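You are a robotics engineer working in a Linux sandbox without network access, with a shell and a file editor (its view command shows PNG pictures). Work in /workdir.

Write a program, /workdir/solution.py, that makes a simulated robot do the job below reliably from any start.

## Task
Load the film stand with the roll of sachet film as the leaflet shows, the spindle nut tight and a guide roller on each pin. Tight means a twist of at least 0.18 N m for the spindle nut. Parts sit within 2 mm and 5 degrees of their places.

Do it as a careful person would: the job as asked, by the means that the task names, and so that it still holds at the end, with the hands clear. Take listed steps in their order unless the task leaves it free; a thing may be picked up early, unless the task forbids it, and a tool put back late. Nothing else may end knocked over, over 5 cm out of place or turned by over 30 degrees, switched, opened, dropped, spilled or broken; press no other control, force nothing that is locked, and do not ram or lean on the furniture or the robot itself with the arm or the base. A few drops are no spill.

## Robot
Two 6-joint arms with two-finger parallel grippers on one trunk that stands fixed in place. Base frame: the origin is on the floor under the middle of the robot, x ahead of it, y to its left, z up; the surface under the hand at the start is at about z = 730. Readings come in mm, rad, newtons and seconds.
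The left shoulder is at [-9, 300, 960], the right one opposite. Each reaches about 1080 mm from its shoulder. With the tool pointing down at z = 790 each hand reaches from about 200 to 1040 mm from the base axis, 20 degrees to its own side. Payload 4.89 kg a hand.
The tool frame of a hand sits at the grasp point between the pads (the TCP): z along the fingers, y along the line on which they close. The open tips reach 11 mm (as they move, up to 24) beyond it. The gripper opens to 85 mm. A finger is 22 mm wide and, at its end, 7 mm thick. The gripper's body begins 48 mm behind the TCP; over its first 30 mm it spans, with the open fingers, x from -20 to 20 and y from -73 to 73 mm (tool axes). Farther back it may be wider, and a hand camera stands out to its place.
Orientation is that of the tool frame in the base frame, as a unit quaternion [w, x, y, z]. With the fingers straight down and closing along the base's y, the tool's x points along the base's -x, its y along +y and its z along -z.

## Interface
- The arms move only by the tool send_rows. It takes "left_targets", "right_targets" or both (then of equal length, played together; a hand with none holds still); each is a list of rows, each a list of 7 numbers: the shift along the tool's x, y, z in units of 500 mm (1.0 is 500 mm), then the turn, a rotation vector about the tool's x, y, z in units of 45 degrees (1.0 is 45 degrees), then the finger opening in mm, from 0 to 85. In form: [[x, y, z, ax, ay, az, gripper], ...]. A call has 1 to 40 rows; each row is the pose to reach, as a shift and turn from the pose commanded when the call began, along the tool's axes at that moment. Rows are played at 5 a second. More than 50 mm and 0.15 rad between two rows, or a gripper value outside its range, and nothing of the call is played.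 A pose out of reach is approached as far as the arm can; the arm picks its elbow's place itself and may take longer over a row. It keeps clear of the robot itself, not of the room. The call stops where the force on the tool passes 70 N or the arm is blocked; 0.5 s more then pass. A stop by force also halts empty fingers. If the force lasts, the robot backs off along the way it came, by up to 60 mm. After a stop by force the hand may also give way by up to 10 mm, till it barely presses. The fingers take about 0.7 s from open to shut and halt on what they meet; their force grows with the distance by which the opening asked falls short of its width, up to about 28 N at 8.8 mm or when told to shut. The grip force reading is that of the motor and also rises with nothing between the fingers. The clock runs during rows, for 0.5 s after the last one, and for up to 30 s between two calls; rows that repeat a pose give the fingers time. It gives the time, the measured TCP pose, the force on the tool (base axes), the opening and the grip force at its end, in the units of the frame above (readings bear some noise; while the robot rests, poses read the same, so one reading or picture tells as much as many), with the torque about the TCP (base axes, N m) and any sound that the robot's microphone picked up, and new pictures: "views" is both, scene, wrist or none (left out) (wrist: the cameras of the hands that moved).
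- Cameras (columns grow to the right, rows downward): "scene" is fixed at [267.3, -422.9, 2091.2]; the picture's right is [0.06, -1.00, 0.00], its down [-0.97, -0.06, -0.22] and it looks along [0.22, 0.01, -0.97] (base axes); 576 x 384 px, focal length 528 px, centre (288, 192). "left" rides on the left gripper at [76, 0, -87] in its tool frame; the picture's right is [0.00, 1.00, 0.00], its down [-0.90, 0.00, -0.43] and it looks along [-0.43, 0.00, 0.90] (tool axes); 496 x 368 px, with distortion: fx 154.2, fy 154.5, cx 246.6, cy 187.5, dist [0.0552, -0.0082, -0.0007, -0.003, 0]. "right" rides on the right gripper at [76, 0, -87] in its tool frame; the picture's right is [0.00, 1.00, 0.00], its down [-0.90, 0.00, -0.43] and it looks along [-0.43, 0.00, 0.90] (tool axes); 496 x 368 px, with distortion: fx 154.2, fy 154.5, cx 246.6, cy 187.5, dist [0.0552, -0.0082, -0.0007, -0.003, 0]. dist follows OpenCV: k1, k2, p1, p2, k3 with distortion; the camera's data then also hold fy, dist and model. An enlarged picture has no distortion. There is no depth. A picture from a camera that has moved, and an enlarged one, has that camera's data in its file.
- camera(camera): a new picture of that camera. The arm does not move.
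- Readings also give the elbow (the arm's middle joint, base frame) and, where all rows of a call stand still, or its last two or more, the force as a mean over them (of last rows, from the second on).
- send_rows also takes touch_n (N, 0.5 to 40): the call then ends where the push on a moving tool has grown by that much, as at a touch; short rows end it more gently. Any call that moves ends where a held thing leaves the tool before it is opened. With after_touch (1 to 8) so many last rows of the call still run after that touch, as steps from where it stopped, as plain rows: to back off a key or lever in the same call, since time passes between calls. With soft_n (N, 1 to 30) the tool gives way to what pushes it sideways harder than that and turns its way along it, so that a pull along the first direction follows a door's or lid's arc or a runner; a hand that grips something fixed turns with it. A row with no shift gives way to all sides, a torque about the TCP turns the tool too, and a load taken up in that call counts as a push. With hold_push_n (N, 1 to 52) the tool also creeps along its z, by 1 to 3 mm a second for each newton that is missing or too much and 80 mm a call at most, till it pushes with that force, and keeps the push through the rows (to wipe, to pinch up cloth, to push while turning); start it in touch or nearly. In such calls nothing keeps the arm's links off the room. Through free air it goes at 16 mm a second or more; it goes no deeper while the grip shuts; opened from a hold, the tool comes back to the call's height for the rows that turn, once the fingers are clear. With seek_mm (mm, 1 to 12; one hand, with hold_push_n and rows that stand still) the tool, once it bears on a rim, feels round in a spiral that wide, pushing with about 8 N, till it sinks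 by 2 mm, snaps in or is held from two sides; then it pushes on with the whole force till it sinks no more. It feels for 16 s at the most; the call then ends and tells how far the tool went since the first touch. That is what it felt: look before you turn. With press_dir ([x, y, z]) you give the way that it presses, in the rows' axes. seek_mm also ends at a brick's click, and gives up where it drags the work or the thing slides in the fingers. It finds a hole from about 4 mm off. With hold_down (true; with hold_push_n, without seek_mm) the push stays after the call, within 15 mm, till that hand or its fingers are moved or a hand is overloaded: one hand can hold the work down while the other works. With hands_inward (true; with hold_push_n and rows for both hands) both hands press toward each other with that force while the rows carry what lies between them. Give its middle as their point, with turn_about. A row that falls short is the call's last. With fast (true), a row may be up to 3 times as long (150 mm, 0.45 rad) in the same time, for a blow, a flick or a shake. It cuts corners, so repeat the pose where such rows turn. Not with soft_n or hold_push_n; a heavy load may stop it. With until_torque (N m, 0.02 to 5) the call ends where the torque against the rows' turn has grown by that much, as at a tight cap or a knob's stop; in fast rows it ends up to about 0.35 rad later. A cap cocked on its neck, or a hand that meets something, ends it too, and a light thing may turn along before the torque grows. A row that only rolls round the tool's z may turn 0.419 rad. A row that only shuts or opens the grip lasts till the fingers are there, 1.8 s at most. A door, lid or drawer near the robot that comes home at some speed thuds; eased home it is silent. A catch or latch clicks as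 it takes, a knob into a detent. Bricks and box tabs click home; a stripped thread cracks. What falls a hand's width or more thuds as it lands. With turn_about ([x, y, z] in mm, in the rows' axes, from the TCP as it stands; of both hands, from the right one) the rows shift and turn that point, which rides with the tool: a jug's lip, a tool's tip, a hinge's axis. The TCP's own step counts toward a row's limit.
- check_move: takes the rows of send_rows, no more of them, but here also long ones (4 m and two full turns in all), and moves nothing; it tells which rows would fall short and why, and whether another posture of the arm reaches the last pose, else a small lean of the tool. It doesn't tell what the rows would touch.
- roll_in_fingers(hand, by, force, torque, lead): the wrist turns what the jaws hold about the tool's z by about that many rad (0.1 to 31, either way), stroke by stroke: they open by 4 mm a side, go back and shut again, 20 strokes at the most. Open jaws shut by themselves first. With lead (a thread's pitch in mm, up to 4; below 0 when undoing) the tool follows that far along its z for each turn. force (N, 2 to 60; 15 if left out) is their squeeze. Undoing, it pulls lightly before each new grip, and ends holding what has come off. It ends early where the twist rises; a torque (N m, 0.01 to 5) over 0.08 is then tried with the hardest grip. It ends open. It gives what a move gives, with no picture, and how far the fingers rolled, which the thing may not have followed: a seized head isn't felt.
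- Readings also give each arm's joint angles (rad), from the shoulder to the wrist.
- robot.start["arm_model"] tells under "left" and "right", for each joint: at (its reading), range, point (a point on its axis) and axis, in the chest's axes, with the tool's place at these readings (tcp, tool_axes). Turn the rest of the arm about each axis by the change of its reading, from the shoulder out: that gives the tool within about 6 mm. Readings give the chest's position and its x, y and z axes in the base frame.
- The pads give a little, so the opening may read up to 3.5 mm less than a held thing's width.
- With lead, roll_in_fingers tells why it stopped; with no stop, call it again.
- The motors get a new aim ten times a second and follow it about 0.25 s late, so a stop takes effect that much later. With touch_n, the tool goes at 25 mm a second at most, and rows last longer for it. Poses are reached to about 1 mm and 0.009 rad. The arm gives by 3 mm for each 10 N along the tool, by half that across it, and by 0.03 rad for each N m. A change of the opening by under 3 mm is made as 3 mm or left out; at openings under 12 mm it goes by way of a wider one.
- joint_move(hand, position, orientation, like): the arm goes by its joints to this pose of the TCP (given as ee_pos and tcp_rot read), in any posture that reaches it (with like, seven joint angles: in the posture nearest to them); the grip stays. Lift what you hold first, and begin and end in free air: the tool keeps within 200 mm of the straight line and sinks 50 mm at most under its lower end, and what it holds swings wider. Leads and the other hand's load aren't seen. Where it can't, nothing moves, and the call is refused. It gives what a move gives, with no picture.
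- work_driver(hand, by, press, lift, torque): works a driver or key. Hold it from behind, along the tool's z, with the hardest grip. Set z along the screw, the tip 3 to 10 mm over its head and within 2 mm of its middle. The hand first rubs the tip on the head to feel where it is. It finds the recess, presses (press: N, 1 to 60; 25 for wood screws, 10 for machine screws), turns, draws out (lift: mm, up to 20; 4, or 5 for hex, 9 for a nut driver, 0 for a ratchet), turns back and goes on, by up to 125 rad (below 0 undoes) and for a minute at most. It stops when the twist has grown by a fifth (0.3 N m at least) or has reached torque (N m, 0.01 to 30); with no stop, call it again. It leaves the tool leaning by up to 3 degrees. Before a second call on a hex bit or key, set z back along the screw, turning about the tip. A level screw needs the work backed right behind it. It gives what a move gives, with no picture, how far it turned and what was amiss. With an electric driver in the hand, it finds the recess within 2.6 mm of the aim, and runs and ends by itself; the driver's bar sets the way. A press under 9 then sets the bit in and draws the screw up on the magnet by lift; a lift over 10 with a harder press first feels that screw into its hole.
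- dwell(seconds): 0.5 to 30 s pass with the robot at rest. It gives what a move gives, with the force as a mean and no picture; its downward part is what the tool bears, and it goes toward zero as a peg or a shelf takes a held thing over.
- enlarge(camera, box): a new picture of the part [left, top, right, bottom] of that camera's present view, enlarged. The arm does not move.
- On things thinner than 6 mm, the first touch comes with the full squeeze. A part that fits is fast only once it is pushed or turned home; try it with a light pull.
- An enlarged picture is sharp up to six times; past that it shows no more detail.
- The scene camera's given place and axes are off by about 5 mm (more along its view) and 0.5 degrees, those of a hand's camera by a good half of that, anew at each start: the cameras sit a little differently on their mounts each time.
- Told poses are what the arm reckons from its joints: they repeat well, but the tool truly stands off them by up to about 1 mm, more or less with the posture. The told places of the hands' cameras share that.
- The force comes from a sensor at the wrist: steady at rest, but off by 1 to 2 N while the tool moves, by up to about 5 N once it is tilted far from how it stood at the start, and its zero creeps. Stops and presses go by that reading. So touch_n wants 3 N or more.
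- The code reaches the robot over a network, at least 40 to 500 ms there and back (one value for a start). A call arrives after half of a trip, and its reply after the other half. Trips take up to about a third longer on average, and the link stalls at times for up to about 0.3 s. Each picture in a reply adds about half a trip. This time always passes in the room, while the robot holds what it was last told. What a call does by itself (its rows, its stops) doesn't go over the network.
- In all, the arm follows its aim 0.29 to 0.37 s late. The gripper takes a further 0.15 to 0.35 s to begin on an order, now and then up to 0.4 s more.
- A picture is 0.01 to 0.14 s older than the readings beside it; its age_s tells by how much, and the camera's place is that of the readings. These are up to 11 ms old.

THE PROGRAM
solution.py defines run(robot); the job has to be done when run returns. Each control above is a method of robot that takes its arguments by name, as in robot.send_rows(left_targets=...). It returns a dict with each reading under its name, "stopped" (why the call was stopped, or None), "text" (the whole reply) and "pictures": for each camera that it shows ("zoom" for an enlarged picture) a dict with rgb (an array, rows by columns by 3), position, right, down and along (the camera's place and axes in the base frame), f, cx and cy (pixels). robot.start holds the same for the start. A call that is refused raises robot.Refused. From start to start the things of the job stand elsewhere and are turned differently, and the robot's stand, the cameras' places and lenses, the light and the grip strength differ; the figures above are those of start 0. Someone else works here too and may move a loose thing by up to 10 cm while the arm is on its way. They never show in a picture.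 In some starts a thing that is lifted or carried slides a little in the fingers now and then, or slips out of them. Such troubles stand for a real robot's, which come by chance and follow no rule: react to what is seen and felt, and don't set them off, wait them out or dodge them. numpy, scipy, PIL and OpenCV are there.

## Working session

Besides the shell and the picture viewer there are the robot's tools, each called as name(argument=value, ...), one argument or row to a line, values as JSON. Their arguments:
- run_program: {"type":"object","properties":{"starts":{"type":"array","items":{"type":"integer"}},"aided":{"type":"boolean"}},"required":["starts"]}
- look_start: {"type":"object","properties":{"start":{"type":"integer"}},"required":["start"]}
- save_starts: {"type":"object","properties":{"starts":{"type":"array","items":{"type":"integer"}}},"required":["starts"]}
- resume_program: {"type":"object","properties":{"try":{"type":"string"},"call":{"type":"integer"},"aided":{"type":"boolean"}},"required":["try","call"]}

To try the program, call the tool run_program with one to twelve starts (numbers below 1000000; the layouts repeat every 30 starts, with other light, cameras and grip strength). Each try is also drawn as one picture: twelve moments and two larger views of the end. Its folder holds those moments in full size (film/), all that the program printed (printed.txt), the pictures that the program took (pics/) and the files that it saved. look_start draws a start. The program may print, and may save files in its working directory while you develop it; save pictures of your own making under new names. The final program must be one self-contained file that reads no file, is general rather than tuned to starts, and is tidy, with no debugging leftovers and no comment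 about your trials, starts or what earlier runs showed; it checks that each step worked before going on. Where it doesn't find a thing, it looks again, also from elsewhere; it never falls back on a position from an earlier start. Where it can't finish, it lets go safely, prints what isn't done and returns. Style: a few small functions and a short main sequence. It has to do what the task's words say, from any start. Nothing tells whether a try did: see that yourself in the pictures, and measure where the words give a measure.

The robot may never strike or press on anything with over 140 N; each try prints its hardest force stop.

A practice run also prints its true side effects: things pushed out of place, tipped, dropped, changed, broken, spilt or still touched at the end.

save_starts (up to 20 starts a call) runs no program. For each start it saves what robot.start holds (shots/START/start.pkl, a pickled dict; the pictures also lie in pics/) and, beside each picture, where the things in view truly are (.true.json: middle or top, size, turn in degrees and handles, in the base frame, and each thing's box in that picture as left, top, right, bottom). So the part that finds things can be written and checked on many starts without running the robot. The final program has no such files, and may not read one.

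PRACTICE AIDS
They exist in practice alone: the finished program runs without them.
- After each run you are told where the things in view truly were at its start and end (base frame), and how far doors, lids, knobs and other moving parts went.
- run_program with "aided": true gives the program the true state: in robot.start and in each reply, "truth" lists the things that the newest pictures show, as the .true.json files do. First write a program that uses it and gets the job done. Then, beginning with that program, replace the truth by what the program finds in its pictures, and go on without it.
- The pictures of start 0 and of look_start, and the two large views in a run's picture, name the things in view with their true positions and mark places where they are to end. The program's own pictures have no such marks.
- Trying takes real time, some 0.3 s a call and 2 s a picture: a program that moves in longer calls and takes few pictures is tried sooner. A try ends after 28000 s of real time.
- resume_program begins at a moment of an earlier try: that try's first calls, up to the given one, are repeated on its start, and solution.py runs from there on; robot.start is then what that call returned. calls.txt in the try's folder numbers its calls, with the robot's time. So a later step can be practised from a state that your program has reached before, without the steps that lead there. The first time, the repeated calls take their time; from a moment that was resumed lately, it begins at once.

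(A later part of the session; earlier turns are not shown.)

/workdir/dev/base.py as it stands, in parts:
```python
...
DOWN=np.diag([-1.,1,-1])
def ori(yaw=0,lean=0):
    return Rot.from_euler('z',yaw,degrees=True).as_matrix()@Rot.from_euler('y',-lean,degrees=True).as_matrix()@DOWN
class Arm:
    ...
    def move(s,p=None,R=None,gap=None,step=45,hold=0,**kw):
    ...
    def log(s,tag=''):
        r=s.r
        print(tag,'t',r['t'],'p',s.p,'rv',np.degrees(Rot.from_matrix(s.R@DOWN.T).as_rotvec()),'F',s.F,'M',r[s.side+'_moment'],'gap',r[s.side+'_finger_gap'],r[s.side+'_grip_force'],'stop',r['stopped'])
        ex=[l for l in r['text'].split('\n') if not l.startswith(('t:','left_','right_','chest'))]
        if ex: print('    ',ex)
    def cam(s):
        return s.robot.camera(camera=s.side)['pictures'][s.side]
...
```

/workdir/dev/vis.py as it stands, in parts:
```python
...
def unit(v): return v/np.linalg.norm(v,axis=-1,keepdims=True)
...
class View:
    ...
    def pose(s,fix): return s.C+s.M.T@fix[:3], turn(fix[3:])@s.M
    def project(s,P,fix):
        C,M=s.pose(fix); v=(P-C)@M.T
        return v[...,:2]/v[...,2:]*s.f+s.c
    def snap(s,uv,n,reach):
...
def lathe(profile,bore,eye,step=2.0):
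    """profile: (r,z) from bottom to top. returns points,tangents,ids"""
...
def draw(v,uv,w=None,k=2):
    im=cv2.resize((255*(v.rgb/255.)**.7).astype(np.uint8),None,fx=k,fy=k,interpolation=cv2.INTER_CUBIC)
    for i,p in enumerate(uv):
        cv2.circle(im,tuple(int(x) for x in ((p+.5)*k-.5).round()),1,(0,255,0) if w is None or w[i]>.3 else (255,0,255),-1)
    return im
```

View /workdir/dev/m.png

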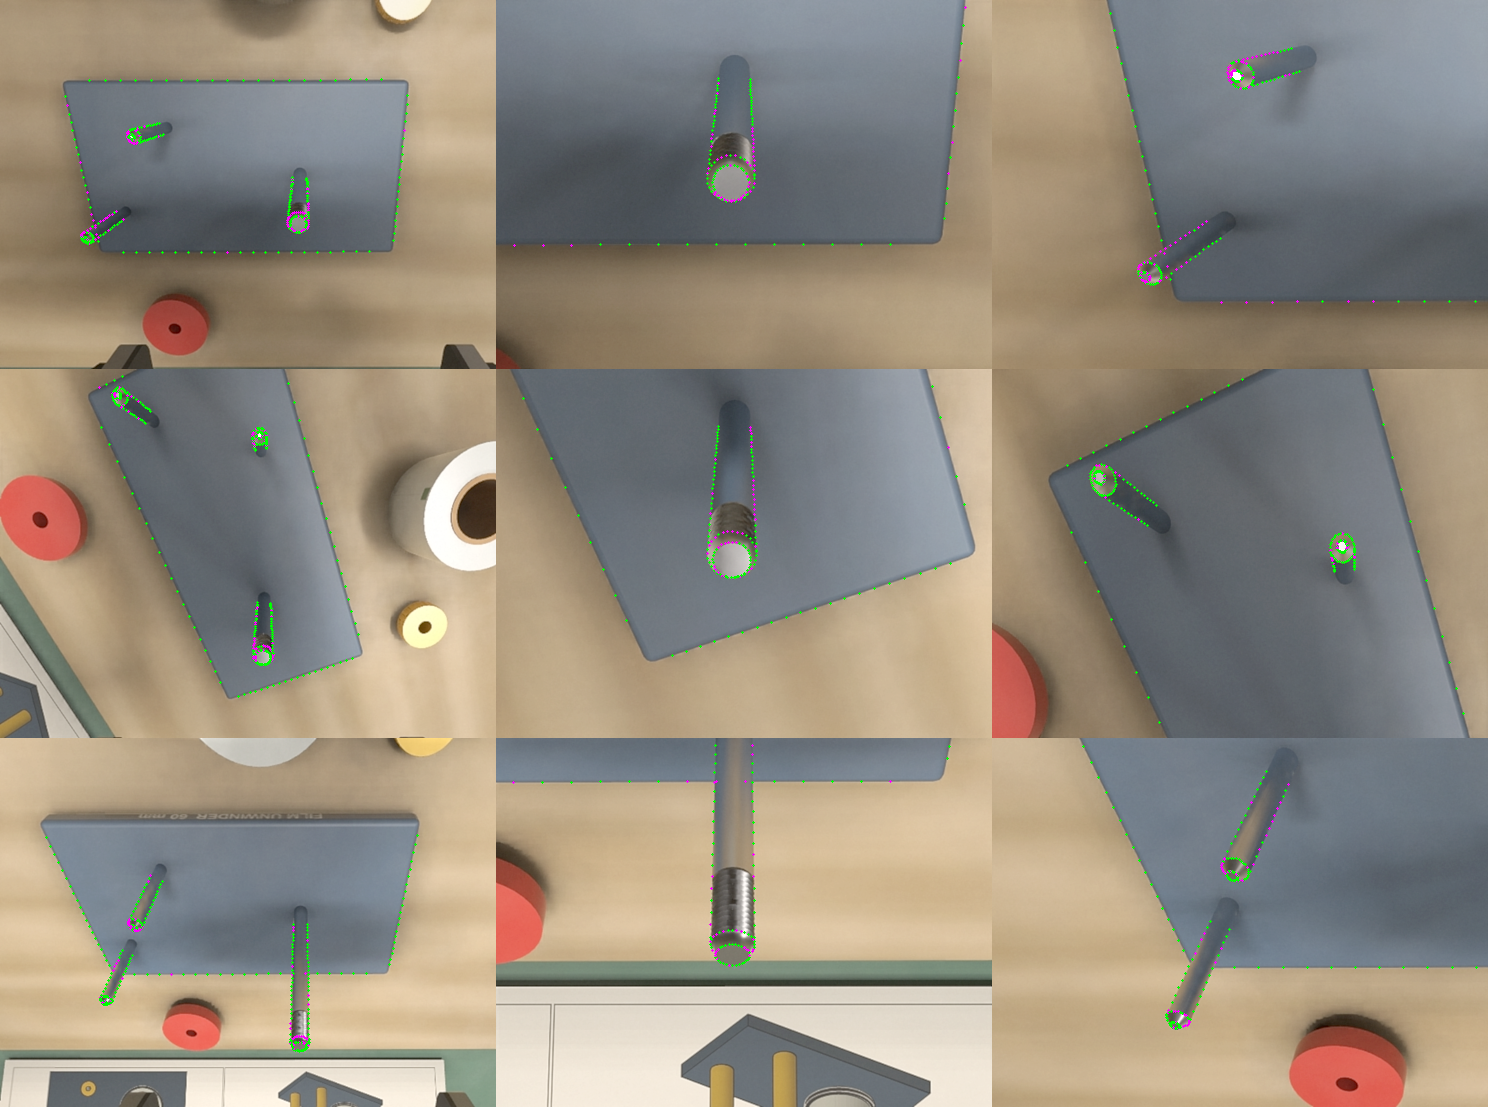

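```bash
cd /workdir; cat > dev/t3.py <<'E'
import sys; sys.path.insert(0,'dev')
from vis import *
from PIL import Image
M={'ring':(dict(r=18,h=8,b=4.3),lambda g:[(g['r'],-g['h']),(g['r'],0)]),
'hub':(dict(r=30,h=21,t=4,rb=12.3,hc=5,rt=10,b=4.3),lambda g:[(g['r'],-g['h']),(g['r'],-g['h']+g['t']),(g['rb'],-g['h']+g['t']),(g['rb'],-g['hc']),(g['rt'],0)]),
'film roll':(dict(r=27,h=61,e=1,rc=15,b=12.7),lambda g:[(g['r'],-g['h']),(g['r'],-g['e']),(g['rc'],-g['e']),(g['rc'],0)]),
'cone':(dict(r=22,h=11,b=4.3),lambda g:[(g['r'],-g['h']),(g['r'],0)]),
'nut':(dict(r=13.5,h=14,b=4.1),lambda g:[(g['r'],-g['h']),(g['r'],0)]),
'roller':(dict(r=10,h=62,b=3.3),lambda g:[(g['r'],-g['h']),(g['r'],0)])}
H={'ring':748,'hub':761,'film roll':802,'cone':761,'nut':756,'roller':802}
for run in ['006_start2','006_start0']:
  D=pickle.load(open(f'runs/{run}/e2.pkl','rb'));fix=np.load(f'dev/fix_{run}.npy');ims=[]
  for name,(g0,prof) in M.items():
    views=[View(z) for z in D[name][1:]];names=list(g0)
    x=np.r_[D[name][0][:2],H[name]+1,list(g0.values())].astype(float)
    def model(x,eye):
        g=dict(zip(names,x[3:]));P,T,I=lathe(prof(g),g['b'],eye-x[:3],.1);k=(I<100)|(np.arange(len(I))%20==0);return P[k]+x[:3],T[k],I[k]
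    for it,reach in enumerate([12,10,8,6,6,4,3,2,2,2]):
        J=[];r=[];W=[]
        for vi,v in enumerate(views):
            eye=v.pose(fix)[0];P,T,I=model(x,eye)
            uv=v.project(P,fix);n=unit(v.project(P+.01*T,fix)-uv)[:,::-1]*[1,-1]
            ok=(uv>4).all(1)&(uv<[491,363]).all(1)
            q,w=v.snap(uv,n,reach);w=w*ok
            j=np.zeros((len(P),len(x)))
            for k in range(len(x)):
                for e in (1e-6,-1e-6):
                    y=x.copy();y[k]+=e;P2=model(y,eye)[0]
                    if len(P2)==len(P): j[:,k]=((v.project(P2,fix)-uv)*n).sum(1)/e;break
            J.append(j);r.append(((q-uv)*n).sum(1));W.append(w)
            if it==9 and vi==3: ims.append(draw(v,uv[ok],w[ok]*(abs(r[-1][ok])<1),1))
        J=np.vstack(J);r=np.concatenate(r);W=np.concatenate(W)
        pri=np.r_[[.1]*3,np.full(len(x)-3,100 if it<2 else .5)]
        dx=np.zeros(len(x))
        for _ in range(10):
            w=W/(1+((r-J@dx)/(reach*.3))**2)
            dx=np.linalg.solve(J.T@(J*w[:,None])+np.diag(pri**2),J.T@(w*r))
        x+=dx
    print(run,name,x[:3]-np.r_[D[name][0][:2],H[name]],{k:round(float(v),2) for k,v in zip(names,x[3:])},'med %.2f'%np.median(abs(r[W>.5])))
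  Image.fromarray(np.vstack([np.hstack(ims[i:i+3]) for i in (0,3)])).save('dev/m.png')
E
time python3 dev/t3.py
```

```text
006_start2 ring [-0.11  0.03  2.01] {'r': 17.99, 'h': 7.93, 'b': 4.3} med 0.24
006_start2 hub [-0.01 -0.1   2.09] {'r': 29.97, 'h': 20.94, 't': 3.91, 'rb': 12.28, 'hc': 4.83, 'rt': 10.0, 'b': 4.27} med 0.21
006_start2 film roll [-1.22  0.21  0.69] {'r': 26.26, 'h': 57.65, 'e': 0.23, 'rc': 15.14, 'b': 13.89} med 0.42
006_start2 cone [-0.12 -0.06  2.33] {'r': 21.91, 'h': 10.13, 'b': 4.28} med 0.24
006_start2 nut [-0.1  -0.13  1.96] {'r': 14.06, 'h': 12.07, 'b': 4.27} med 0.34
006_start2 roller [-0.04 -0.1   2.24] {'r': 10.0, 'h': 61.9, 'b': 3.28} med 0.22
006_start0 ring [ 1.19 -0.77  1.65] {'r': 18.0, 'h': 7.01, 'b': 4.35} med 0.33
006_start0 hub [ 0.99 -1.27  2.29] {'r': 29.9, 'h': 20.89, 't': 3.95, 'rb': 12.3, 'hc': 5.58, 'rt': 9.97, 'b': 4.32} med 0.18
006_start0 film roll [-0.32 -1.24  1.71] {'r': 27.01, 'h': 60.81, 'e': 0.97, 'rc': 15.0, 'b': 12.6} med 0.22
006_start0 cone [-0.33 -1.56  1.8 ] {'r': 21.97, 'h': 10.07, 'b': 4.32} med 0.19
006_start0 nut [ 0.16 -1.65  1.78] {'r': 14.07, 'h': 11.96, 'b': 4.33} med 0.36
006_start0 roller [ 0.62 -1.6   2.05] {'r': 9.98, 'h': 61.96, 'b': 3.31} med 0.35
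real	0m6.802s
user	0m6.798s
sys	0m0.123s
```

View /workdir/dev/m.png

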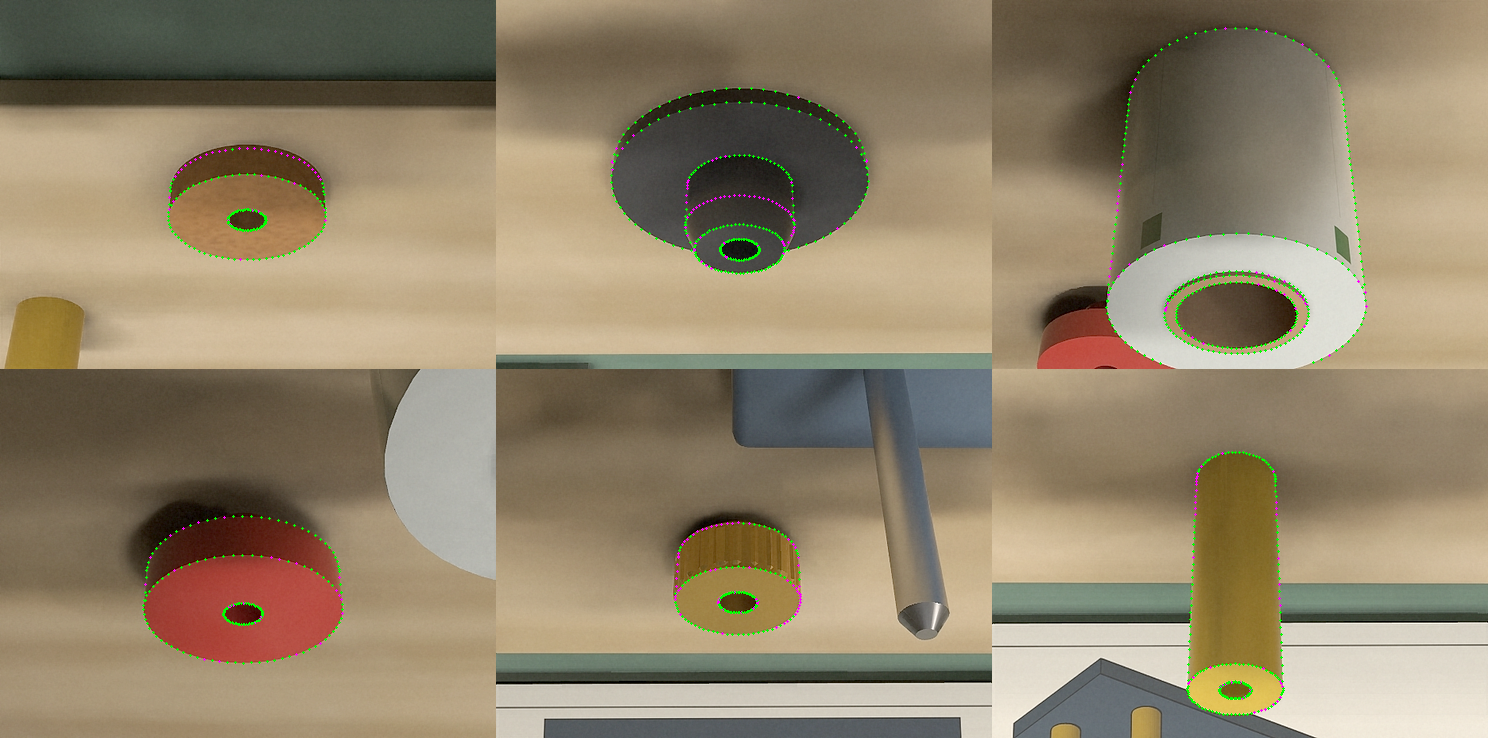

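```bash
cd /workdir; python3 - <<'E'
import pickle,numpy as np
from scipy.spatial.transform import Rotation as Rot
a=[];b=[]
for s in range(30):
    d=pickle.load(open(f'/workdir/shots/{s}/start.pkl','rb'))
    for side in ('left','right'):
        c=d['pictures'][side]
        w,x,y,z=d[side+'_tcp_rot'];R=Rot.from_quat([x,y,z,w]).as_matrix()
        M=np.array([c['right'],c['down'],c['along']])
        a.append(R.T@(c['position']-np.array(d[side+'_ee_pos'])));b.append((M@R)[2])
print(np.mean(a,0),np.std(a,0),np.mean(b,0),np.degrees(np.arctan2(*np.mean(b,0)[[0,2]])))
E
cat > dev/e3.py <<'E'
def run(robot):
    L=Arm(robot,'left');A=Arm(robot,'right')
    L.move([400,350,1100])
    t=np.radians(25.46)
    MT=np.array([[0,1,0],[-np.cos(t),0,-np.sin(t)],[-np.sin(t),0,np.cos(t)]])
    def pose():
        c=A.cam();R=np.array([c['right'],c['down'],c['along']]).T@MT
        return c['position']-R@[76.3,0,-88],R
    def show(tag,goal):
        p,R=pose();print(tag,p-goal,np.degrees(Rot.from_matrix(R@DOWN.T).as_rotvec()),'read',A.p-goal)
    G=np.array([635,-375,900.])
    A.move(G,ori(),hold=1);show('big',G);show('again',G)
    def rel(d,n=1,hold=1,**kw):
        A.r=robot.send_rows(right_targets=[[*(DOWN.T@d*min(k,n)/n/500),0,0,0,A.gap] for k in range(1,n+1+hold)],**kw)
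    for d in [(0,0,0),(0.3,0,0),(0.3,0,0),(0,0.3,0),(0,-0.6,0),(-1,0,0),(0,0,-5),(0,0,5),(2,2,0),(-2,-2,0),(0,0,30),(0,0,-30)]:
        G=G+d;rel(np.array(d,float));show(str(d),G)
    rel(np.array([0,0,-8.]),touch_n=4);G=G+[0,0,-8];show('touchmode',G)
    A.move([560,-500,800],ori())
    for gap in (85,70,54,44,36,26,12,0):
        A.move([560,-500,775],ori(),gap,hold=4)
        A.move([560,-500,745],ori(),step=3,touch_n=4);A.log('gap %d'%gap)
        A.r=robot.dwell(seconds=.5);A.log('   dwell')
    A.move([560,-500,900],ori())
    A.move([635,-375,900],ori());A.move([635,-375,870],ori(),step=3,touch_n=4);A.log('spindle')
    A.move([635,-375,930],ori(),40,hold=3)
    A.move([635,-375,790],ori(),step=5,touch_n=4);A.log('palm')
    A.move([635,-375,930],ori())
E
cat dev/base.py dev/e3.py > solution.py
```

```text
[ 7.63387521e+01  8.28761821e-02 -8.77960284e+01] [0.33608368 0.34107691 0.37881295] [-4.30189570e-01  2.66961354e-04  9.02733565e-01] -25.47971478441081
```

run_program(
  starts=[0],
)

```text
start 0: the program ran to its end; ended at 83 s after 61 calls; force stops 0; side effects: none; picture: runs/007_start0/film.png
truly, at the start (base frame, mm): cork brake ring middle [495.0, -167.0, 744.0], turned 96.0 degrees; flanged hub middle [688.0, -134.0, 750.0], turned -106.0 degrees; film roll middle [566.0, -657.0, 771.0], turned 176.0 degrees; clamping cone middle [662.0, -699.0, 750.0], turned 70.0 degrees; guide roller middle [743.0, -278.0, 771.0], turned 5.0 degrees; guide roller middle [558.0, -225.0, 771.0], turned -74.0 degrees; spindle nut middle [732.0, -504.0, 748.0], turned -53.0 degrees; film stand base middle [635.0, -410.0, 798.0], turned -90.0 degrees; film stand work board middle [625.0, -410.0, 741.0], turned -90.0 degrees
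truly, at the end (base frame, mm): cork brake ring middle [495.0, -167.0, 744.0], turned 96.0 degrees; flanged hub middle [688.0, -134.0, 750.0], turned -106.0 degrees; film roll middle [566.0, -657.0, 771.0], turned 176.0 degrees; clamping cone middle [662.0, -699.0, 750.0], turned 70.0 degrees; guide roller middle [743.0, -278.0, 771.0], turned 5.0 degrees; guide roller middle [558.0, -225.0, 771.0], turned -74.0 degrees; spindle nut middle [732.0, -504.0, 748.0], turned -53.0 degrees; film stand base middle [635.0, -410.0, 798.0], turned -90.0 degrees; film stand work board middle [625.0, -410.0, 741.0], turned -90.0 degrees; film stand leaflet middle [907.0, -398.0, 863.0], turned -90.0 degrees; kitchen scale tare button middle [564.0, 395.0, 779.0], slid to -0.0 (shut 0.0, open 2.0); kitchen scale middle [650.0, 450.0, 769.0], turned -90.0 degrees
truly, parts that move: kitchen scale tare button slides from 0 (shut) to 2 (open) mm: -0 at the start, -0 to -0 on the way, -0 at the end
row's line, as far along as the tool got"]
   dwell t 57.6 p [ 559.6 -500.2  764.6] rv [0.34 0.   0.  ] F [-0.3  0.2  1.2] M [-0.03, -0.06, 0.02] gap 26.5 0.2 stop None
gap 12 t 61.4 p [ 560.5 -500.2  765. ] rv [-0.11  0.    0.  ] F [-0.7  0.2  0.8] M [-0.02, -0.11, -0.01] gap 12.5 0.0 stop stopped in row 6 (right hand): the force on the tool changed by as much as was asked; the commanded pose now lies on the row's line, as far along as the tool got
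     ["right joints allow a turn about the tool's z of: [3.491, -2.618]", "stopped in row 6 (right hand): the force on the tool changed by as much as was asked; the commanded pose now lies on the row's line, as far along as the tool got"]
   dwell t 62.6 p [ 560.4 -500.2  765. ] rv [-0.23  0.    0.  ] F [-0.2 -0.2  0.6] M [0.03, -0.03, -0.01] gap 12.5 0.1 stop None
gap 0 t 66.2 p [ 560.3 -500.1  764.3] rv [0.34 0.   0.  ] F [0.2 0.2 1.6] M [0.0, 0.01, 0.0] gap 0.0 20.6 stop stopped in row 6 (right hand): the force on the tool changed by as much as was asked; the commanded pose now lies on the row's line, as far along as the tool got
     ["right joints allow a turn about the tool's z of: [3.491, -2.618]", "stopped in row 6 (right hand): the force on the tool changed by as much as was asked; the commanded pose now lies on the row's line, as far along as the tool got"]
   dwell t 67.4 p [ 560.3 -500.   764.3] rv [0.34 0.   0.  ] F [-0.3  0.3  0.5] M [-0.05, -0.04, 0.0] gap 0.0 20.3 stop None
spindle t 73.2 p [ 635.4 -375.3  880.5] rv [-0.23  0.    0.  ] F [-0.4 -0.1  1.5] M [0.05, -0.02, 0.04] gap 0.0 20.5 stop stopped in row 9 (right hand): the force on the tool changed by as much as was asked; the commanded pose now lies on the row's line, as far along as the tool got
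     ["right joints allow a turn about the tool's z of: [3.142, -2.793]", "stopped in row 9 (right hand): the force on the tool changed by as much as was asked; the commanded pose now lies on the row's line, as far along as the tool got"]
palm t 81.2 p [ 635.1 -375.1  808.5] rv [0.34 0.   0.  ] F [ 0.  -0.2  0.9] M [0.05, 0.03, 0.01] gap 40.0 0.0 stop stopped in row 28 (right hand): the force on the tool changed by as much as was asked; the commanded pose now lies on the row's line, as far along as the tool got
     ["right joints allow a turn about the tool's z of: [3.142, -2.793]", "stopped in row 28 (right hand): the force on the tool changed by as much as was asked; the commanded pose now lies on the row's line, as far along as the tool got"]
```

```bash
cd /workdir; cat $(ls -d runs/* | tail -1)/printed.txt | grep -v "joints allow"
```

```text
big [ 0.02  0.26 -0.37] [ 0.06 -0.02 -0.16] read [-0.3  0.3 -0.1]
again [-0.23  0.45 -0.33] [ 0.06 -0.05 -0.18] read [-0.3  0.3 -0.1]
(0, 0, 0) [-0.23  0.44 -0.33] [ 0.05 -0.05 -0.18] read [-0.4  0.2  0. ]
(0.3, 0, 0) [ 0.54  0.56 -0.27] [ 0.04 -0.03 -0.15] read [ 0.3  0.4 -0.1]
(0.3, 0, 0) [ 0.24  0.56 -0.27] [ 0.04 -0.03 -0.15] read [ 0.   0.4 -0.1]
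(0, 0.3, 0) [ 0.24  0.26 -0.27] [ 0.04 -0.03 -0.15] read [ 0.   0.1 -0.1]
(0, -0.6, 0) [ 0.24  0.86 -0.27] [ 0.04 -0.03 -0.16] read [ 0.   0.7 -0.1]
(-1, 0, 0) [ 0.27  0.84 -0.15] [ 0.06 -0.04 -0.19] read [-0.1  0.5 -0.1]
(0, 0, -5) [ 0.37  0.66 -0.15] [ 0.05 -0.04 -0.17] read [0.2 0.5 0. ]
(0, 0, 5) [0.27 0.95 0.17] [ 0.05 -0.05 -0.17] read [0.  0.7 0.3]
(2, 2, 0) [ 0.17 -0.07 -0.13] [ 0.05 -0.05 -0.18] read [ 0.  -0.3  0. ]
(-2, -2, 0) [0.12 0.73 0.12] [ 0.05 -0.02 -0.18] read [0.  0.6 0.1]
(0, 0, 30) [-0.02  0.83  0.47] [ 0.05 -0.05 -0.18] read [-0.1  0.6  0.4]
(0, 0, -30) [ 0.02  0.17 -0.28] [ 0.05 -0.01 -0.15] read [-0.4  0.3 -0.1]
touchmode [ 0.23  0.22 -0.27] [ 0.05 -0.02 -0.19] read [0.1 0.2 0.2]
gap 85 t 31.4 p [ 560.6 -500.5  751.5] rv [ 0.    0.   -0.11] F [-0.2 -0.3  1.5] M [0.08, -0.08, 0.02] gap 85.3 0.3 stop stopped in row 11 (right hand): the force on the tool changed by as much as was asked; the commanded pose now lies on the row's line, as far along as the tool got
   dwell t 32.5 p [ 560.6 -500.5  751.5] rv [-0.11  0.   -0.11] F [-0.4  0.1  1.1] M [0.01, -0.06, 0.02] gap 85.3 0.2 stop None
gap 70 t 36.7 p [ 559.8 -500.   756.9] rv [0.23 0.   0.  ] F [-0.3  0.   1.2] M [0.02, -0.06, 0.03] gap 70.4 0.1 stop stopped in row 8 (right hand): the force on the tool changed by as much as was asked; the commanded pose now lies on the row's line, as far along as the tool got
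   dwell t 37.9 p [ 559.9 -500.1  757. ] rv [0.34 0.   0.  ] F [-0.4  0.1  1. ] M [-0.01, -0.06, 0.02] gap 70.4 0.0 stop None
gap 54 t 41.7 p [ 559.6 -500.   760.9] rv [-0.11  0.    0.  ] F [-0.3 -0.4  1.7] M [0.07, -0.05, 0.02] gap 54.5 0.0 stop stopped in row 7 (right hand): the force on the tool changed by as much as was asked; the commanded pose now lies on the row's line, as far along as the tool got
   dwell t 42.9 p [ 559.6 -500.   761. ] rv [-0.23  0.    0.  ] F [-0.3 -0.4  1.5] M [0.07, -0.05, 0.02] gap 54.5 0.0 stop None
gap 44 t 46.8 p [ 559.3 -499.9  762.6] rv [0.34 0.   0.  ] F [0.  0.1 1.4] M [0.0, -0.02, 0.02] gap 44.4 0.1 stop stopped in row 7 (right hand): the force on the tool changed by as much as was asked; the commanded pose now lies on the row's line, as far along as the tool got
   dwell t 47.9 p [ 559.4 -500.   762.6] rv [0.34 0.   0.  ] F [-0.2 -0.1  0.8] M [0.02, -0.01, 0.0] gap 44.4 0.0 stop None
gap 36 t 51.6 p [ 560.6 -499.9  763.4] rv [-0.11  0.    0.  ] F [-0.5 -0.2  1.1] M [0.05, -0.08, 0.03] gap 36.4 0.0 stop stopped in row 6 (right hand): the force on the tool changed by as much as was asked; the commanded pose now lies on the row's line, as far along as the tool got
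   dwell t 52.8 p [ 560.6 -499.9  763.5] rv [-0.23  0.    0.  ] F [-0.6 -0.3  0.8] M [0.05, -0.07, 0.02] gap 36.4 0.1 stop None
gap 26 t 56.5 p [ 559.7 -500.1  764.6] rv [0.34 0.   0.  ] F [-0.2  0.3  1.3] M [-0.02, -0.07, 0.03] gap 26.5 0.1 stop stopped in row 6 (right hand): the force on the tool changed by as much as was asked; the commanded pose now lies on the row's line, as far along as the tool got
   dwell t 57.6 p [ 559.6 -500.2  764.6] rv [0.34 0.   0.  ] F [-0.3  0.2  1.2] M [-0.03, -0.06, 0.02] gap 26.5 0.2 stop None
gap 12 t 61.4 p [ 560.5 -500.2  765. ] rv [-0.11  0.    0.  ] F [-0.7  0.2  0.8] M [-0.02, -0.11, -0.01] gap 12.5 0.0 stop stopped in row 6 (right hand): the force on the tool changed by as much as was asked; the commanded pose now lies on the row's line, as far along as the tool got
   dwell t 62.6 p [ 560.4 -500.2  765. ] rv [-0.23  0.    0.  ] F [-0.2 -0.2  0.6] M [0.03, -0.03, -0.01] gap 12.5 0.1 stop None
gap 0 t 66.2 p [ 560.3 -500.1  764.3] rv [0.34 0.   0.  ] F [0.2 0.2 1.6] M [0.0, 0.01, 0.0] gap 0.0 20.6 stop stopped in row 6 (right hand): the force on the tool changed by as much as was asked; the commanded pose now lies on the row's line, as far along as the tool got
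   dwell t 67.4 p [ 560.3 -500.   764.3] rv [0.34 0.   0.  ] F [-0.3  0.3  0.5] M [-0.05, -0.04, 0.0] gap 0.0 20.3 stop None
spindle t 73.2 p [ 635.4 -375.3  880.5] rv [-0.23  0.    0.  ] F [-0.4 -0.1  1.5] M [0.05, -0.02, 0.04] gap 0.0 20.5 stop stopped in row 9 (right hand): the force on the tool changed by as much as was asked; the commanded pose now lies on the row's line, as far along as the tool got
palm t 81.2 p [ 635.1 -375.1  808.5] rv [0.34 0.   0.  ] F [ 0.  -0.2  0.9] M [0.05, 0.03, 0.01] gap 40.0 0.0 stop stopped in row 28 (right hand): the force on the tool changed by as much as was asked; the commanded pose now lies on the row's line, as far along as the tool got
```

```bash
cd /workdir; cat > dev/core.py <<'E'
from collections import namedtuple

import cv2
import numpy as np
from scipy.spatial.transform import Rotation

UP = np.array([0.0, 0.0, 1.0])
DOWNWARD = np.diag([-1.0, 1.0, -1.0])
LENS = np.array([76.3, 0.0, -87.9])
LENS_AXES = np.array([[0, 1, 0], [-0.9027, 0, -0.4302], [-0.4302, 0, 0.9027]])

def unit(v):
    return v / np.maximum(np.linalg.norm(v, axis=-1, keepdims=True), 1e-9)

def spin(vector):
    return Rotation.from_rotvec(vector).as_matrix()

def turn_onto(a, b):
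    normal = np.cross(a, b)
    if np.linalg.norm(normal) < 1e-6:
        normal = 1e-9 * np.cross(a, [0.6, 0.8, 0.0])
    return spin(normal / np.linalg.norm(normal) * np.arccos(np.clip(a @ b, -1, 1)))

def angle(a, b):
    return np.degrees(np.arccos(np.clip(a @ b, -1, 1)))

def facing(yaw=0.0, lean=0.0):
    return spin(np.radians(yaw) * UP) @ spin([0, -np.radians(lean), 0]) @ DOWNWARD

class Pose(namedtuple("Pose", "at axes")):
    def __matmul__(self, other):
        return Pose(self.place(other.at), self.axes @ other.axes)
    def place(self, points):
        return self.at + np.asarray(points, float) @ self.axes.T
    def local(self, points):
        return (points - self.at) @ self.axes
    def inverse(self):
        return Pose(-self.at @ self.axes, self.axes.T)
    def shifted(self, by):
        return Pose(self.at + by, self.axes)
    @property
    def axis(self):
        return self.axes[:, 2]

class Lathe:
    def __init__(self, profile, bore=0.0):
        self.profile = np.array(profile, float)
        self.bore = bore
        self.radius = self.profile[:, 0].max()
        self.bottom, self.top = self.profile[[0, -1], 1]
        rims = list(self.profile) + ([(bore, self.bottom), (bore, self.top)] if bore else [])
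        rows = [(r, z, a) for r, z in rims
                for a in np.linspace(0, 2 * np.pi, int(np.clip(3 * r, 24, 64)), endpoint=False)]
        r, z, a = np.array(rows).T
        self.rims = np.c_[r * np.cos(a), r * np.sin(a), z]
        self.rim_tangents = np.c_[-np.sin(a), np.cos(a), 0 * a]

    def edges(self, eye):
        points, tangents = [self.rims], [self.rim_tangents]
        for (r0, z0), (r1, z1) in zip(self.profile, self.profile[1:]):
            if z1 == z0:
                continue
            cosine = (r0 + (r1 - r0) * (eye[2] - z0) / (z1 - z0)) / (np.hypot(*eye[:2]) + 1e-9)
            if abs(cosine) < 1:
                count = max(2, int((z1 - z0) / 2.5))
                for a in np.arctan2(eye[1], eye[0]) + np.array([-1, 1]) * np.arccos(cosine):
                    low, high = (np.array([r * np.cos(a), r * np.sin(a), z]) for r, z in ((r0, z0), (r1, z1)))
                    points.append(low + np.outer((np.arange(count) + 0.5) / count, high - low))
                    tangents.append(np.tile(high - low, (count, 1)))
        points, tangents = np.vstack(points), np.vstack(tangents)
        sight = points[:, None] + np.geomspace(0.3, 80, 24)[:, None] * unit(eye - points)[:, None]
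        r = np.hypot(sight[..., 0], sight[..., 1])
        outer = np.interp(sight[..., 2], self.profile[:, 1], self.profile[:, 0], left=0, right=0)
        seen = ~((r < outer - 0.03) & (r > self.bore + 0.03)).any(axis=1)
        return points[seen], tangents[seen]

class StandShape:
    """origin: spindle foot on the plate"""
    CORNERS = np.array([[-50, -130, 0], [50, -130, 0], [50, 60, 0], [-50, 60, 0]], float)
    TIPS = np.array([[0, 0, 102], [-26, -75, 54], [22, -107, 54]], float)
    RODS = [Lathe([(4, -102), (4, -2.5), (3, 0)])] + 2 * [Lathe([(3, -54), (3, -2.5), (1.2, 0)])]
    BEVEL = 1.5
    def edges(self, eye):
        points, tangents = [], []
        for tip, rod in zip(self.TIPS, self.RODS):
            p, t = rod.edges(eye - tip)
            keep = p[:, 2] > rod.bottom + 8
            points.append(p[keep] + tip)
            tangents.append(t[keep])
        for a, b in zip(self.CORNERS, np.roll(self.CORNERS, -1, axis=0)):
            outward = np.cross(unit(b - a), UP)
            if (eye - a) @ outward < 0:
                normal = unit(np.cross(b - a, eye - a))
                points.append(a + np.outer(np.linspace(0.06, 0.94, 30), b - a) + self.BEVEL * (normal - outward - UP))
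                tangents.append(np.tile(b - a, (30, 1)))
        return np.vstack(points), np.vstack(tangents)

STAND = StandShape()
SHAPES = dict(
    ring=Lathe([(18, -4), (18, 4)], 4.3),
    hub=Lathe([(30, -10.5), (30, -6.5), (12.3, -6.5), (12.3, 5.5), (10, 10.5)], 4.3),
    roll=Lathe([(15, -31), (15, -30), (27, -30), (27, 30), (15, 30), (15, 31)], 12.6),
    cone=Lathe([(10, -10.5), (12.3, -5.5), (12.3, 0.5), (22, 0.5), (22, 10.5)], 4.3),
    nut=Lathe([(9, -8), (9, -4), (14, -4), (14, 8)], 4.3),
    roller=Lathe([(10, -31), (10, 31)], 3.3))

class View:
    def __init__(self, picture, fix=np.zeros(6)):
        axes = Rotation.from_matrix([picture["right"], picture["down"], picture["along"]]).as_matrix()
        self.told = Pose(np.array(picture["position"], float), axes.T)
        self.fix = fix
        self.f, self.centre = picture["f"], np.array([picture["cx"], picture["cy"]]) - 0.5
        self.rgb = picture["rgb"]
        self.size = np.array(self.rgb.shape[1::-1])
        self.tone = cv2.GaussianBlur(np.sqrt(self.rgb.astype(np.float32) + 8), (0, 0), 0.8)
    def camera(self, change=0.0):
        fix = self.fix + change
        return self.told @ Pose(fix[:3], spin(fix[3:]))
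    def tool(self):
        axes = self.told.axes @ LENS_AXES
        return Pose(self.told.at - axes @ LENS, axes)
    def project(self, points, change=0.0):
        local = self.camera(change).local(points)
        return local[..., :2] / np.maximum(local[..., 2:], 1) * self.f + self.centre
    def outline(self, shape, pose):
        points, tangents = shape.edges(pose.local(self.camera().at))
        pixels = self.project(pose.place(points))
        along = unit(self.project(pose.place(points + 0.01 * unit(tangents))) - pixels)
        inside = ((pixels > 3) & (pixels < self.size - 4)).all(axis=1)
        return points[inside], pixels[inside], along[inside, ::-1] * [1, -1]
    def snap(self, pixels, normals, reach):
        if not len(pixels):
            return np.zeros(0), np.zeros(0)
        steps = np.arange(-reach - 1, reach + 1.01, 0.5)
        profile = 0
        for aside in (-1.5, 0, 1.5):
            spots = (pixels + aside * normals[:, ::-1] * [1, -1])[:, None] + steps[:, None] * normals[:, None]
            profile += cv2.remap(self.tone, spots.astype(np.float32), None, cv2.INTER_LINEAR, borderMode=cv2.BORDER_REPLICATE) / 3
        slope, steps = np.linalg.norm(profile[:, 2:] - profile[:, :-2], axis=2), steps[1:-1]
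        best = np.argmax((slope * np.exp(-0.5 * (steps / reach) ** 2))[:, 1:-1], axis=1) + 1
        before, peak, after = (slope[np.arange(len(best)), best + k] for k in (-1, 0, 1))
        found = (peak >= before) & (peak >= after)
        offsets = steps[best] + found * 0.25 * (before - after) / np.minimum(before - 2 * peak + after, -1e-6)
        return offsets, found * np.clip(peak / 0.5, 0, 1) ** 2

def agreement(shape, pose, view):
    _, pixels, normals = view.outline(shape, pose)
    offsets, weights = view.snap(pixels, normals, 3)
    return np.sum(weights * (np.abs(offsets) < 1.3)) / max(len(pixels), 40)

FREE = np.array([3, 3, 3, .1, .1, 1e-6] + 6 * [1e-6])
def refine(shape, pose, views, reaches, slack=FREE):
    free = np.flatnonzero(slack > 1e-5)
    for reach in reaches:
        marks = [(view, *view.outline(shape, pose)) for view in views]
        offsets, weights = np.hstack([view.snap(pixels, normals, reach) for view, _, pixels, normals in marks])
        def moved(x):
            return Pose(pose.at + x[:3], pose.axes @ spin(x[3:6]))
        def shifts(x):
            return np.concatenate([np.sum((view.project(moved(x).place(points), x[6:]) - pixels) * normals, axis=1)
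                                   for view, points, pixels, normals in marks])
        jacobian = np.array([shifts(1e-3 * slack[k] * np.eye(12)[k]) / 1e-3 for k in free]).T
        step = np.zeros(len(free))
        for _ in range(8):
            w = weights / (1 + ((offsets - jacobian @ step) / (0.3 * reach)) ** 2)
            step = np.linalg.solve(jacobian.T @ (jacobian * w[:, None]) + (0.5 * reach) ** 2 * np.eye(len(free)), jacobian.T @ (w * offsets))
        x = np.zeros(12)
        x[free] = step * slack[free]
        pose = moved(x)
        for view in views:
            view.fix = view.fix + x[6:]
    return pose

def slide(shape, pose, view, span):
    """shift of the pose across the line of sight that puts the outline on edges"""
    _, pixels, normals = view.outline(shape, pose)
    camera = view.camera()
    scale = view.f / camera.local(pose.at)[2]
    stride = max(1.5, span * scale / 20)
    blurred = cv2.GaussianBlur(view.tone, (0, 0), 0.5 * stride)
    gx, gy = (cv2.Sobel(blurred, -1, *d) * stride / 8 for d in ((1, 0), (0, 1)))
    xx, xy, yy = (gx * gx).sum(2), (gx * gy).sum(2), (gy * gy).sum(2)
    field = np.dstack([xx - yy, 2 * xy]) / (xx + yy + 0.3)[..., None]
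    grid = np.arange(-span * scale, span * scale + 1e-6, stride)
    shifts = np.stack(np.meshgrid(grid, grid), axis=-1).reshape(-1, 2)
    values = cv2.remap(field, (shifts[:, None] + pixels).astype(np.float32), None, cv2.INTER_LINEAR)
    scores = np.sum(values * np.c_[normals[:, 0] ** 2 - normals[:, 1] ** 2, 2 * normals.prod(axis=1)], axis=(1, 2))
    return pose.shifted(camera.axes[:, :2] @ shifts[scores.argmax()] / scale)

def tip_reach(gap):
    return np.interp(gap, [0, 12, 26, 36, 44, 54, 70, 85], [24.3, 25, 24.6, 23.5, 22.6, 21, 17, 11.5])

class Hand:
    def __init__(self, robot, side):
        self.robot, self.side, self.reply = robot, side, robot.start
        self.opening, self.fix = 85.0, np.zeros(6)
        self.lens = robot.start["pictures"][side]
    def read(self, name):
        return np.array(self.reply[f"{self.side}_{name}"], float)
    @property
    def pose(self):
        return Pose(self.read("ee_pos"), Rotation.from_quat(np.roll(self.read("tcp_rot"), -1)).as_matrix())
    def rows(self, goal, step, start=None):
        change = (start or self.pose).inverse() @ goal
        turn = Rotation.from_matrix(change.axes).as_rotvec()
        count = int(np.ceil(max(np.linalg.norm(change.at) / step, np.linalg.norm(turn) / 0.14, 1)))
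        return [[*(change.at * k / count / 500), *(turn * k / count / (np.pi / 4)), self.opening] for k in range(1, count + 1)]
    def send(self, rows, **options):
        self.reply = self.robot.send_rows(**{f"{self.side}_targets": np.array(rows, float).tolist()}, **options)
        return self.reply["stopped"]
    def move(self, goal, step=45.0, start=None, rest=1, **options):
        rows = self.rows(goal, step, start)
        return self.send(rows + rest * rows[-1:], **options)
    def grip(self, opening):
        self.opening = opening
        return self.send(3 * [[0, 0, 0, 0, 0, 0, opening]])
    def look(self, point, radius):
        x, y, z = LENS_AXES @ (self.pose.local(point) - LENS)
        r2 = (x * x + y * y) / z ** 2
        lens = self.lens
        scale = lens["f"] * (1 + lens["dist"][0] * r2 + lens["dist"][1] * r2 ** 2) / z
        size = np.array(lens["rgb"].shape[1::-1])
        half = size * np.clip(scale * radius / size[1], 1 / 12, 0.5)
        middle = np.clip([lens["cx"] + scale * x, lens["cy"] + scale * y], half, size - half)
        box = np.r_[middle - half, middle + half].round().astype(int).tolist()
        return View(self.robot.enlarge(camera=self.side, box=box)["pictures"]["zoom"], self.fix)
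E
cat > dev/dbg.py <<'E'
import pickle
np.set_printoptions(precision=2,suppress=True,linewidth=200)
def log(h,tag=''):
    r=h.reply;s=h.side
    print(tag,'t',r['t'],'p',h.pose.at,'rv',np.degrees(Rotation.from_matrix(h.pose.axes@DOWNWARD.T).as_rotvec()),'F',h.read('wrist_force'),'M',h.read('moment'),'gap',r[s+'_finger_gap'],r[s+'_grip_force'],'STOP' if r['stopped'] else '')
    ex=[l for l in r['text'].split('\n') if not l.startswith(('t:','left_','right_','chest')) and 'joints allow' not in l]
    if ex: print('    ',ex)
def truth(r,name):
    return [x for x in r['truth'] if name in x['name']]
NAMES=dict(ring='ring',hub='hub',roll='film roll',cone='cone',nut='nut',roller='roller')
_n=[0]
def overlay(view,shape,pose,tag):
    _,px,nr=view.outline(shape,pose);o,w=view.snap(px,nr,3)
    im=(255*(view.rgb/255.)**.7).astype(np.uint8)
    for p,a,b in zip(px,o,w): cv2.circle(im,tuple(int(round(x)) for x in p),1,(0,255,0) if abs(a)<1.3 and b>.3 else (255,0,255),-1)
    _n[0]+=1;cv2.imwrite('ov_%03d_%s.png'%(_n[0],tag),im[...,::-1])
E
cat > dev/e4.py <<'E'
def calibrate(hand,stand):
    top=stand.place(STAND.TIPS[0]);views=[]
    for yaw,q in [(-70,(20,0,60)),(70,(20,0,60)),(0,(30,-60,45)),(0,(0,0,45))]:
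        R=facing(yaw);hand.move(Pose(top-R@q,R))
        views+=[hand.look(stand.place([0,-35,10]),110),hand.look(stand.place([0,0,85]),10)]
    hand.grip(0);hand.move(Pose(top+15*UP,facing()),3,touch_n=4);log(hand,'touch')
    z=hand.pose.at[2]-tip_reach(0)
    hand.move(hand.pose.shifted(40*UP));hand.grip(85)
    stand=stand.shifted((z-top[2])*UP)
    slack=np.array([3,3,0,0,0,.02,3,3,3,.005,.005,.005])
    stand=refine(STAND,stand,views[::2],[16,12,9,6],slack)
    for v in views: v.fix=views[0].fix
    stand=refine(STAND,stand,views,[8,6,4,3,2,2],slack)
    hand.fix=views[0].fix
    print('stand',stand.at,np.degrees(Rotation.from_matrix(stand.axes).as_rotvec()),'fix',hand.fix[:3],np.degrees(hand.fix[3:]),np.array([agreement(STAND,stand,v) for v in views]))
    return stand
GR=dict(ring=(36,-2.5),hub=(24.6,-5),roll=(54,5),cone=(44,1.5),nut=(28,-3.5),roller=(20,5))
SEAT=dict(ring=4,hub=18.5,roll=43,cone=73.5,nut=92,roller=31)
def run(robot):
    left,hand=Hand(robot,'left'),Hand(robot,'right')
    left.move(Pose(np.array([400,350,1100.]),facing()))
    B=np.array(truth(robot.start,'stand base')[0]['centre'],float)
    stand=calibrate(hand,Pose(B+[0,35,-44],np.eye(3)))
    for kind,idx,rod in [('ring',0,0),('hub',0,0),('roll',0,0),('cone',0,0),('nut',0,0)]:
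        shape=SHAPES[kind];width,tip=GR[kind]
        pose=Pose(np.array(truth(robot.start,NAMES[kind])[idx]['centre'],float),np.eye(3))
        hand.opening=width+16
        hand.move(Pose(np.r_[hand.pose.at[:2],930],facing()))
        hand.move(Pose(np.r_[pose.at[:2],930],facing()))
        hand.move(Pose(pose.at+(shape.top+40)*UP,facing()))
        v=hand.look(pose.at,45);p0=pose
        pose=refine(shape,slide(shape,pose,v,5),[v],[8,5,3,2,2]);overlay(v,shape,pose,kind)
        print(kind,'seen',pose.at-p0.at,pose.axis,'%.2f'%agreement(shape,pose,v))
        hand.move(Pose(pose.at+(tip+tip_reach(width))*UP,facing()),4,touch_n=5);log(hand,'down')
        hand.grip(max(width-12,0));log(hand,'grip')
        held=hand.pose.inverse()@pose
        hand.move(Pose(np.r_[hand.pose.at[:2],950],facing()),30);log(hand,'lift')
        T=stand.place(STAND.TIPS[rod])
        hand.move(Pose(np.r_[T[:2],950],facing()),30)
        def goal(h):
            R=turn_onto(facing()@held.axis,UP)@facing()
            return Pose(T+h*UP-R@held.place([0,0,shape.bottom]),R)
        hand.move(goal(6),30)
        for k in range(2):
            v=hand.look((hand.pose@held).at,45);tool=v.tool();h0=held
            p=refine(shape,slide(shape,tool@held,v,5),[v],[8,5,3,2,2]);overlay(v,shape,p,kind+'held')
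            held=tool.inverse()@p
            print('   held',held.at,held.axis,'change',held.at-h0.at,'%.2f'%agreement(shape,p,v),'off',p.place([0,0,shape.bottom])-T,'tilt',p.axis)
            if k==0: hand.move(goal(4),start=tool)
        depth=min(T[2]-stand.at[2]-SEAT[kind]-shape.bottom+2,held.place([0,0,shape.bottom])[2]+43)
        hand.move(goal(-min(10,depth)),2,start=tool,touch_n=6);log(hand,'enter')
        if kind!='nut':
            hand.move(hand.pose.shifted(-(depth-10)*UP),4,touch_n=6);log(hand,'seat')
            hand.grip(width+10)
            hand.move(hand.pose.shifted(20*UP),10)
            hand.move(Pose(T+45*UP,facing()))
            want=Pose(stand.at+SEAT[kind]*UP,np.eye(3))
            v=hand.look(want.at,45);p=refine(shape,slide(shape,want,v,5),[v],[8,5,3,2,2]);overlay(v,shape,p,kind+'set')
            print('   set',p.at-stand.at,p.axis,'%.2f'%agreement(shape,p,v),truth(robot.camera(camera='right'),NAMES[kind]))
E
cat dev/core.py dev/dbg.py dev/e4.py > solution.py
```

```text
(no output)
```

run_program(
  starts=[0],
  aided=true,
)

```text
start 0: the program ran to its end; ended at 170 s after 106 calls; force stops 0; side effects: film nut is still touched; picture: runs/008_start0/film.png
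truly, at the start (base frame, mm): cork brake ring middle [495.0, -167.0, 744.0], turned 96.0 degrees; flanged hub middle [688.0, -134.0, 750.0], turned -106.0 degrees; film roll middle [566.0, -657.0, 771.0], turned 176.0 degrees; clamping cone middle [662.0, -699.0, 750.0], turned 70.0 degrees; guide roller middle [743.0, -278.0, 771.0], turned 5.0 degrees; guide roller middle [558.0, -225.0, 771.0], turned -74.0 degrees; spindle nut middle [732.0, -504.0, 748.0], turned -53.0 degrees; film stand base middle [635.0, -410.0, 798.0], turned -90.0 degrees; film stand work board middle [625.0, -410.0, 741.0], turned -90.0 degrees
truly, at the end (base frame, mm): cork brake ring middle [500.0, -252.0, 744.0], turned 96.0 degrees; flanged hub middle [635.0, -375.0, 764.0], turned -101.0 degrees; film roll middle [635.0, -375.0, 789.0], turned 176.0 degrees; clamping cone middle [635.0, -375.0, 819.0], turned 71.0 degrees; guide roller middle [743.0, -278.0, 771.0], turned 5.0 degrees; guide roller middle [558.0, -225.0, 771.0], turned -74.0 degrees; spindle nut middle [635.0, -375.0, 853.0], turned -53.0 degrees; film stand base middle [635.0, -410.0, 798.0], turned -90.0 degrees; film stand work board middle [625.0, -410.0, 741.0], turned -90.0 degrees; film stand leaflet middle [907.0, -398.0, 863.0], turned -90.0 degrees; kitchen scale tare button middle [564.0, 395.0, 779.0], slid to -0.0 (shut 0.0, open 2.0); kitchen scale middle [650.0, 450.0, 769.0], turned -90.0 degrees
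truly, parts that move: kitchen scale tare button slides from 0 (shut) to 2 (open) mm: -0 at the start, -0 to -0 on the way, -0 at the end
0. -1.] change [-0.02  0.01  0.01] 0.81 off [ 0.42 -0.3   3.91] tilt [-0.  0.  1.]
enter t 109.6 p [ 634.6 -375.9  903.4] rv [-1.38 -0.34  0.  ] F [-0.2  0.  -1. ] M [ 0.02 -0.01  0.02] gap 54.0 27.7 
seat t 114.8 p [ 635.  -375.4  821.7] rv [-1.38 -0.34  0.  ] F [-0.4  0.1 -1.2] M [ 0.   -0.06  0.02] gap 54.0 27.8 
   set [ 0.32 -0.28 35.82] [-0. -0.  1.] 0.89 [{'name': 'film roll', 'centre': [635.0, -376.0, 789.0], 'size': [54.0, 54.0, 62.0], 'yaw': 176.0, 'tilt': 0, 'foot_top_z': [758.0, 820.0]}]
cone seen [-0.55 -1.43  1.12] [-0.  0.  1.] 0.89
down t 129.0 p [ 662.1 -700.6  775. ] rv [0.   0.   0.11] F [-0.2  0.1  0.8] M [-0.02  0.    0.  ] gap 60.3 0.0 
grip t 131.1 p [ 662.1 -700.6  775.1] rv [0.   0.11 0.11] F [-0.5 -0.2  0.9] M [ 0.04 -0.03  0.01] gap 44.0 27.8 
lift t 133.3 p [ 661.6 -700.4  949.4] rv [0.   0.11 0.11] F [-0.3  0.6 -0.2] M [-0.1  -0.04  0.01] gap 44.0 28.0 
   held [ 0.63  0.15 23.96] [ 0.    0.01 -1.  ] change [ 0.03 -0.01 -0.02] 0.84 off [ 0.33 -0.15  6.04] tilt [-0.    0.01  1.  ]
   held [ 0.61  0.15 23.97] [ 0.01  0.01 -1.  ] change [-0.02 -0.    0.01] 0.83 off [0.08 0.25 3.85] tilt [ 0.   -0.01  1.  ]
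enter t 142.1 p [ 636.3 -377.1  881.3] rv [0.8  0.34 0.23] F [-0.5  0.   0.8] M [ 0.01 -0.03  0.02] gap 44.0 27.9 
seat t 144.7 p [ 636.1 -376.8  850.5] rv [0.8  0.34 0.23] F [-0.2  0.3  0.4] M [-0.03  0.    0.03] gap 44.0 28.1 
   set [ 0.16 -0.   65.91] [-0.  0.  1.] 0.82 [{'name': 'clamping cone', 'centre': [635.0, -375.0, 819.0], 'size': [44.0, 44.0, 21.0], 'yaw': 71.0, 'tilt': 0, 'foot_top_z': [809.0, 830.0]}]
nut seen [-0.4  -1.29  1.2 ] [-0. -0.  1.] 0.86
down t 157.9 p [ 731.3 -504.8  770.1] rv [-0.11  0.    0.23] F [-0.7 -0.1  0.2] M [ 0.   -0.08  0.04] gap 44.8 0.1 
grip t 159.7 p [ 731.3 -504.9  770.3] rv [-0.11  0.   -0.46] F [ 0.  -0.2  0.7] M [-0.01  0.01  0.04] gap 27.6 27.7 
lift t 161.9 p [ 730.7 -505.8  949.3] rv [ 0.34 -0.23  0.11] F [-0.1  0.2 -0.5] M [-0.04 -0.01  0.  ] gap 27.6 27.7 
   held [-0.25  0.21 21.13] [ 0.  0. -1.] change [0.05 0.56 0.03] 0.82 off [-0.3   0.63  5.85] tilt [-0.    0.01  1.  ]
   held [-0.09  0.21 20.89] [ 0.  0. -1.] change [ 0.16 -0.   -0.24] 0.83 off [ 0.12 -0.45  4.12] tilt [ 0.01 -0.01  1.  ]
enter t 170.0 p [ 634.9 -376.7  875.5] rv [0.57 0.23 0.23] F [-1.2  0.1  0.5] M [ 0.04 -0.07  0.03] gap 27.6 28.0 STOP
     ["stopped in row 9 (right hand): the force on the tool changed by as much as was asked; the commanded pose now lies on the row's line, as far along as the tool got"]
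```

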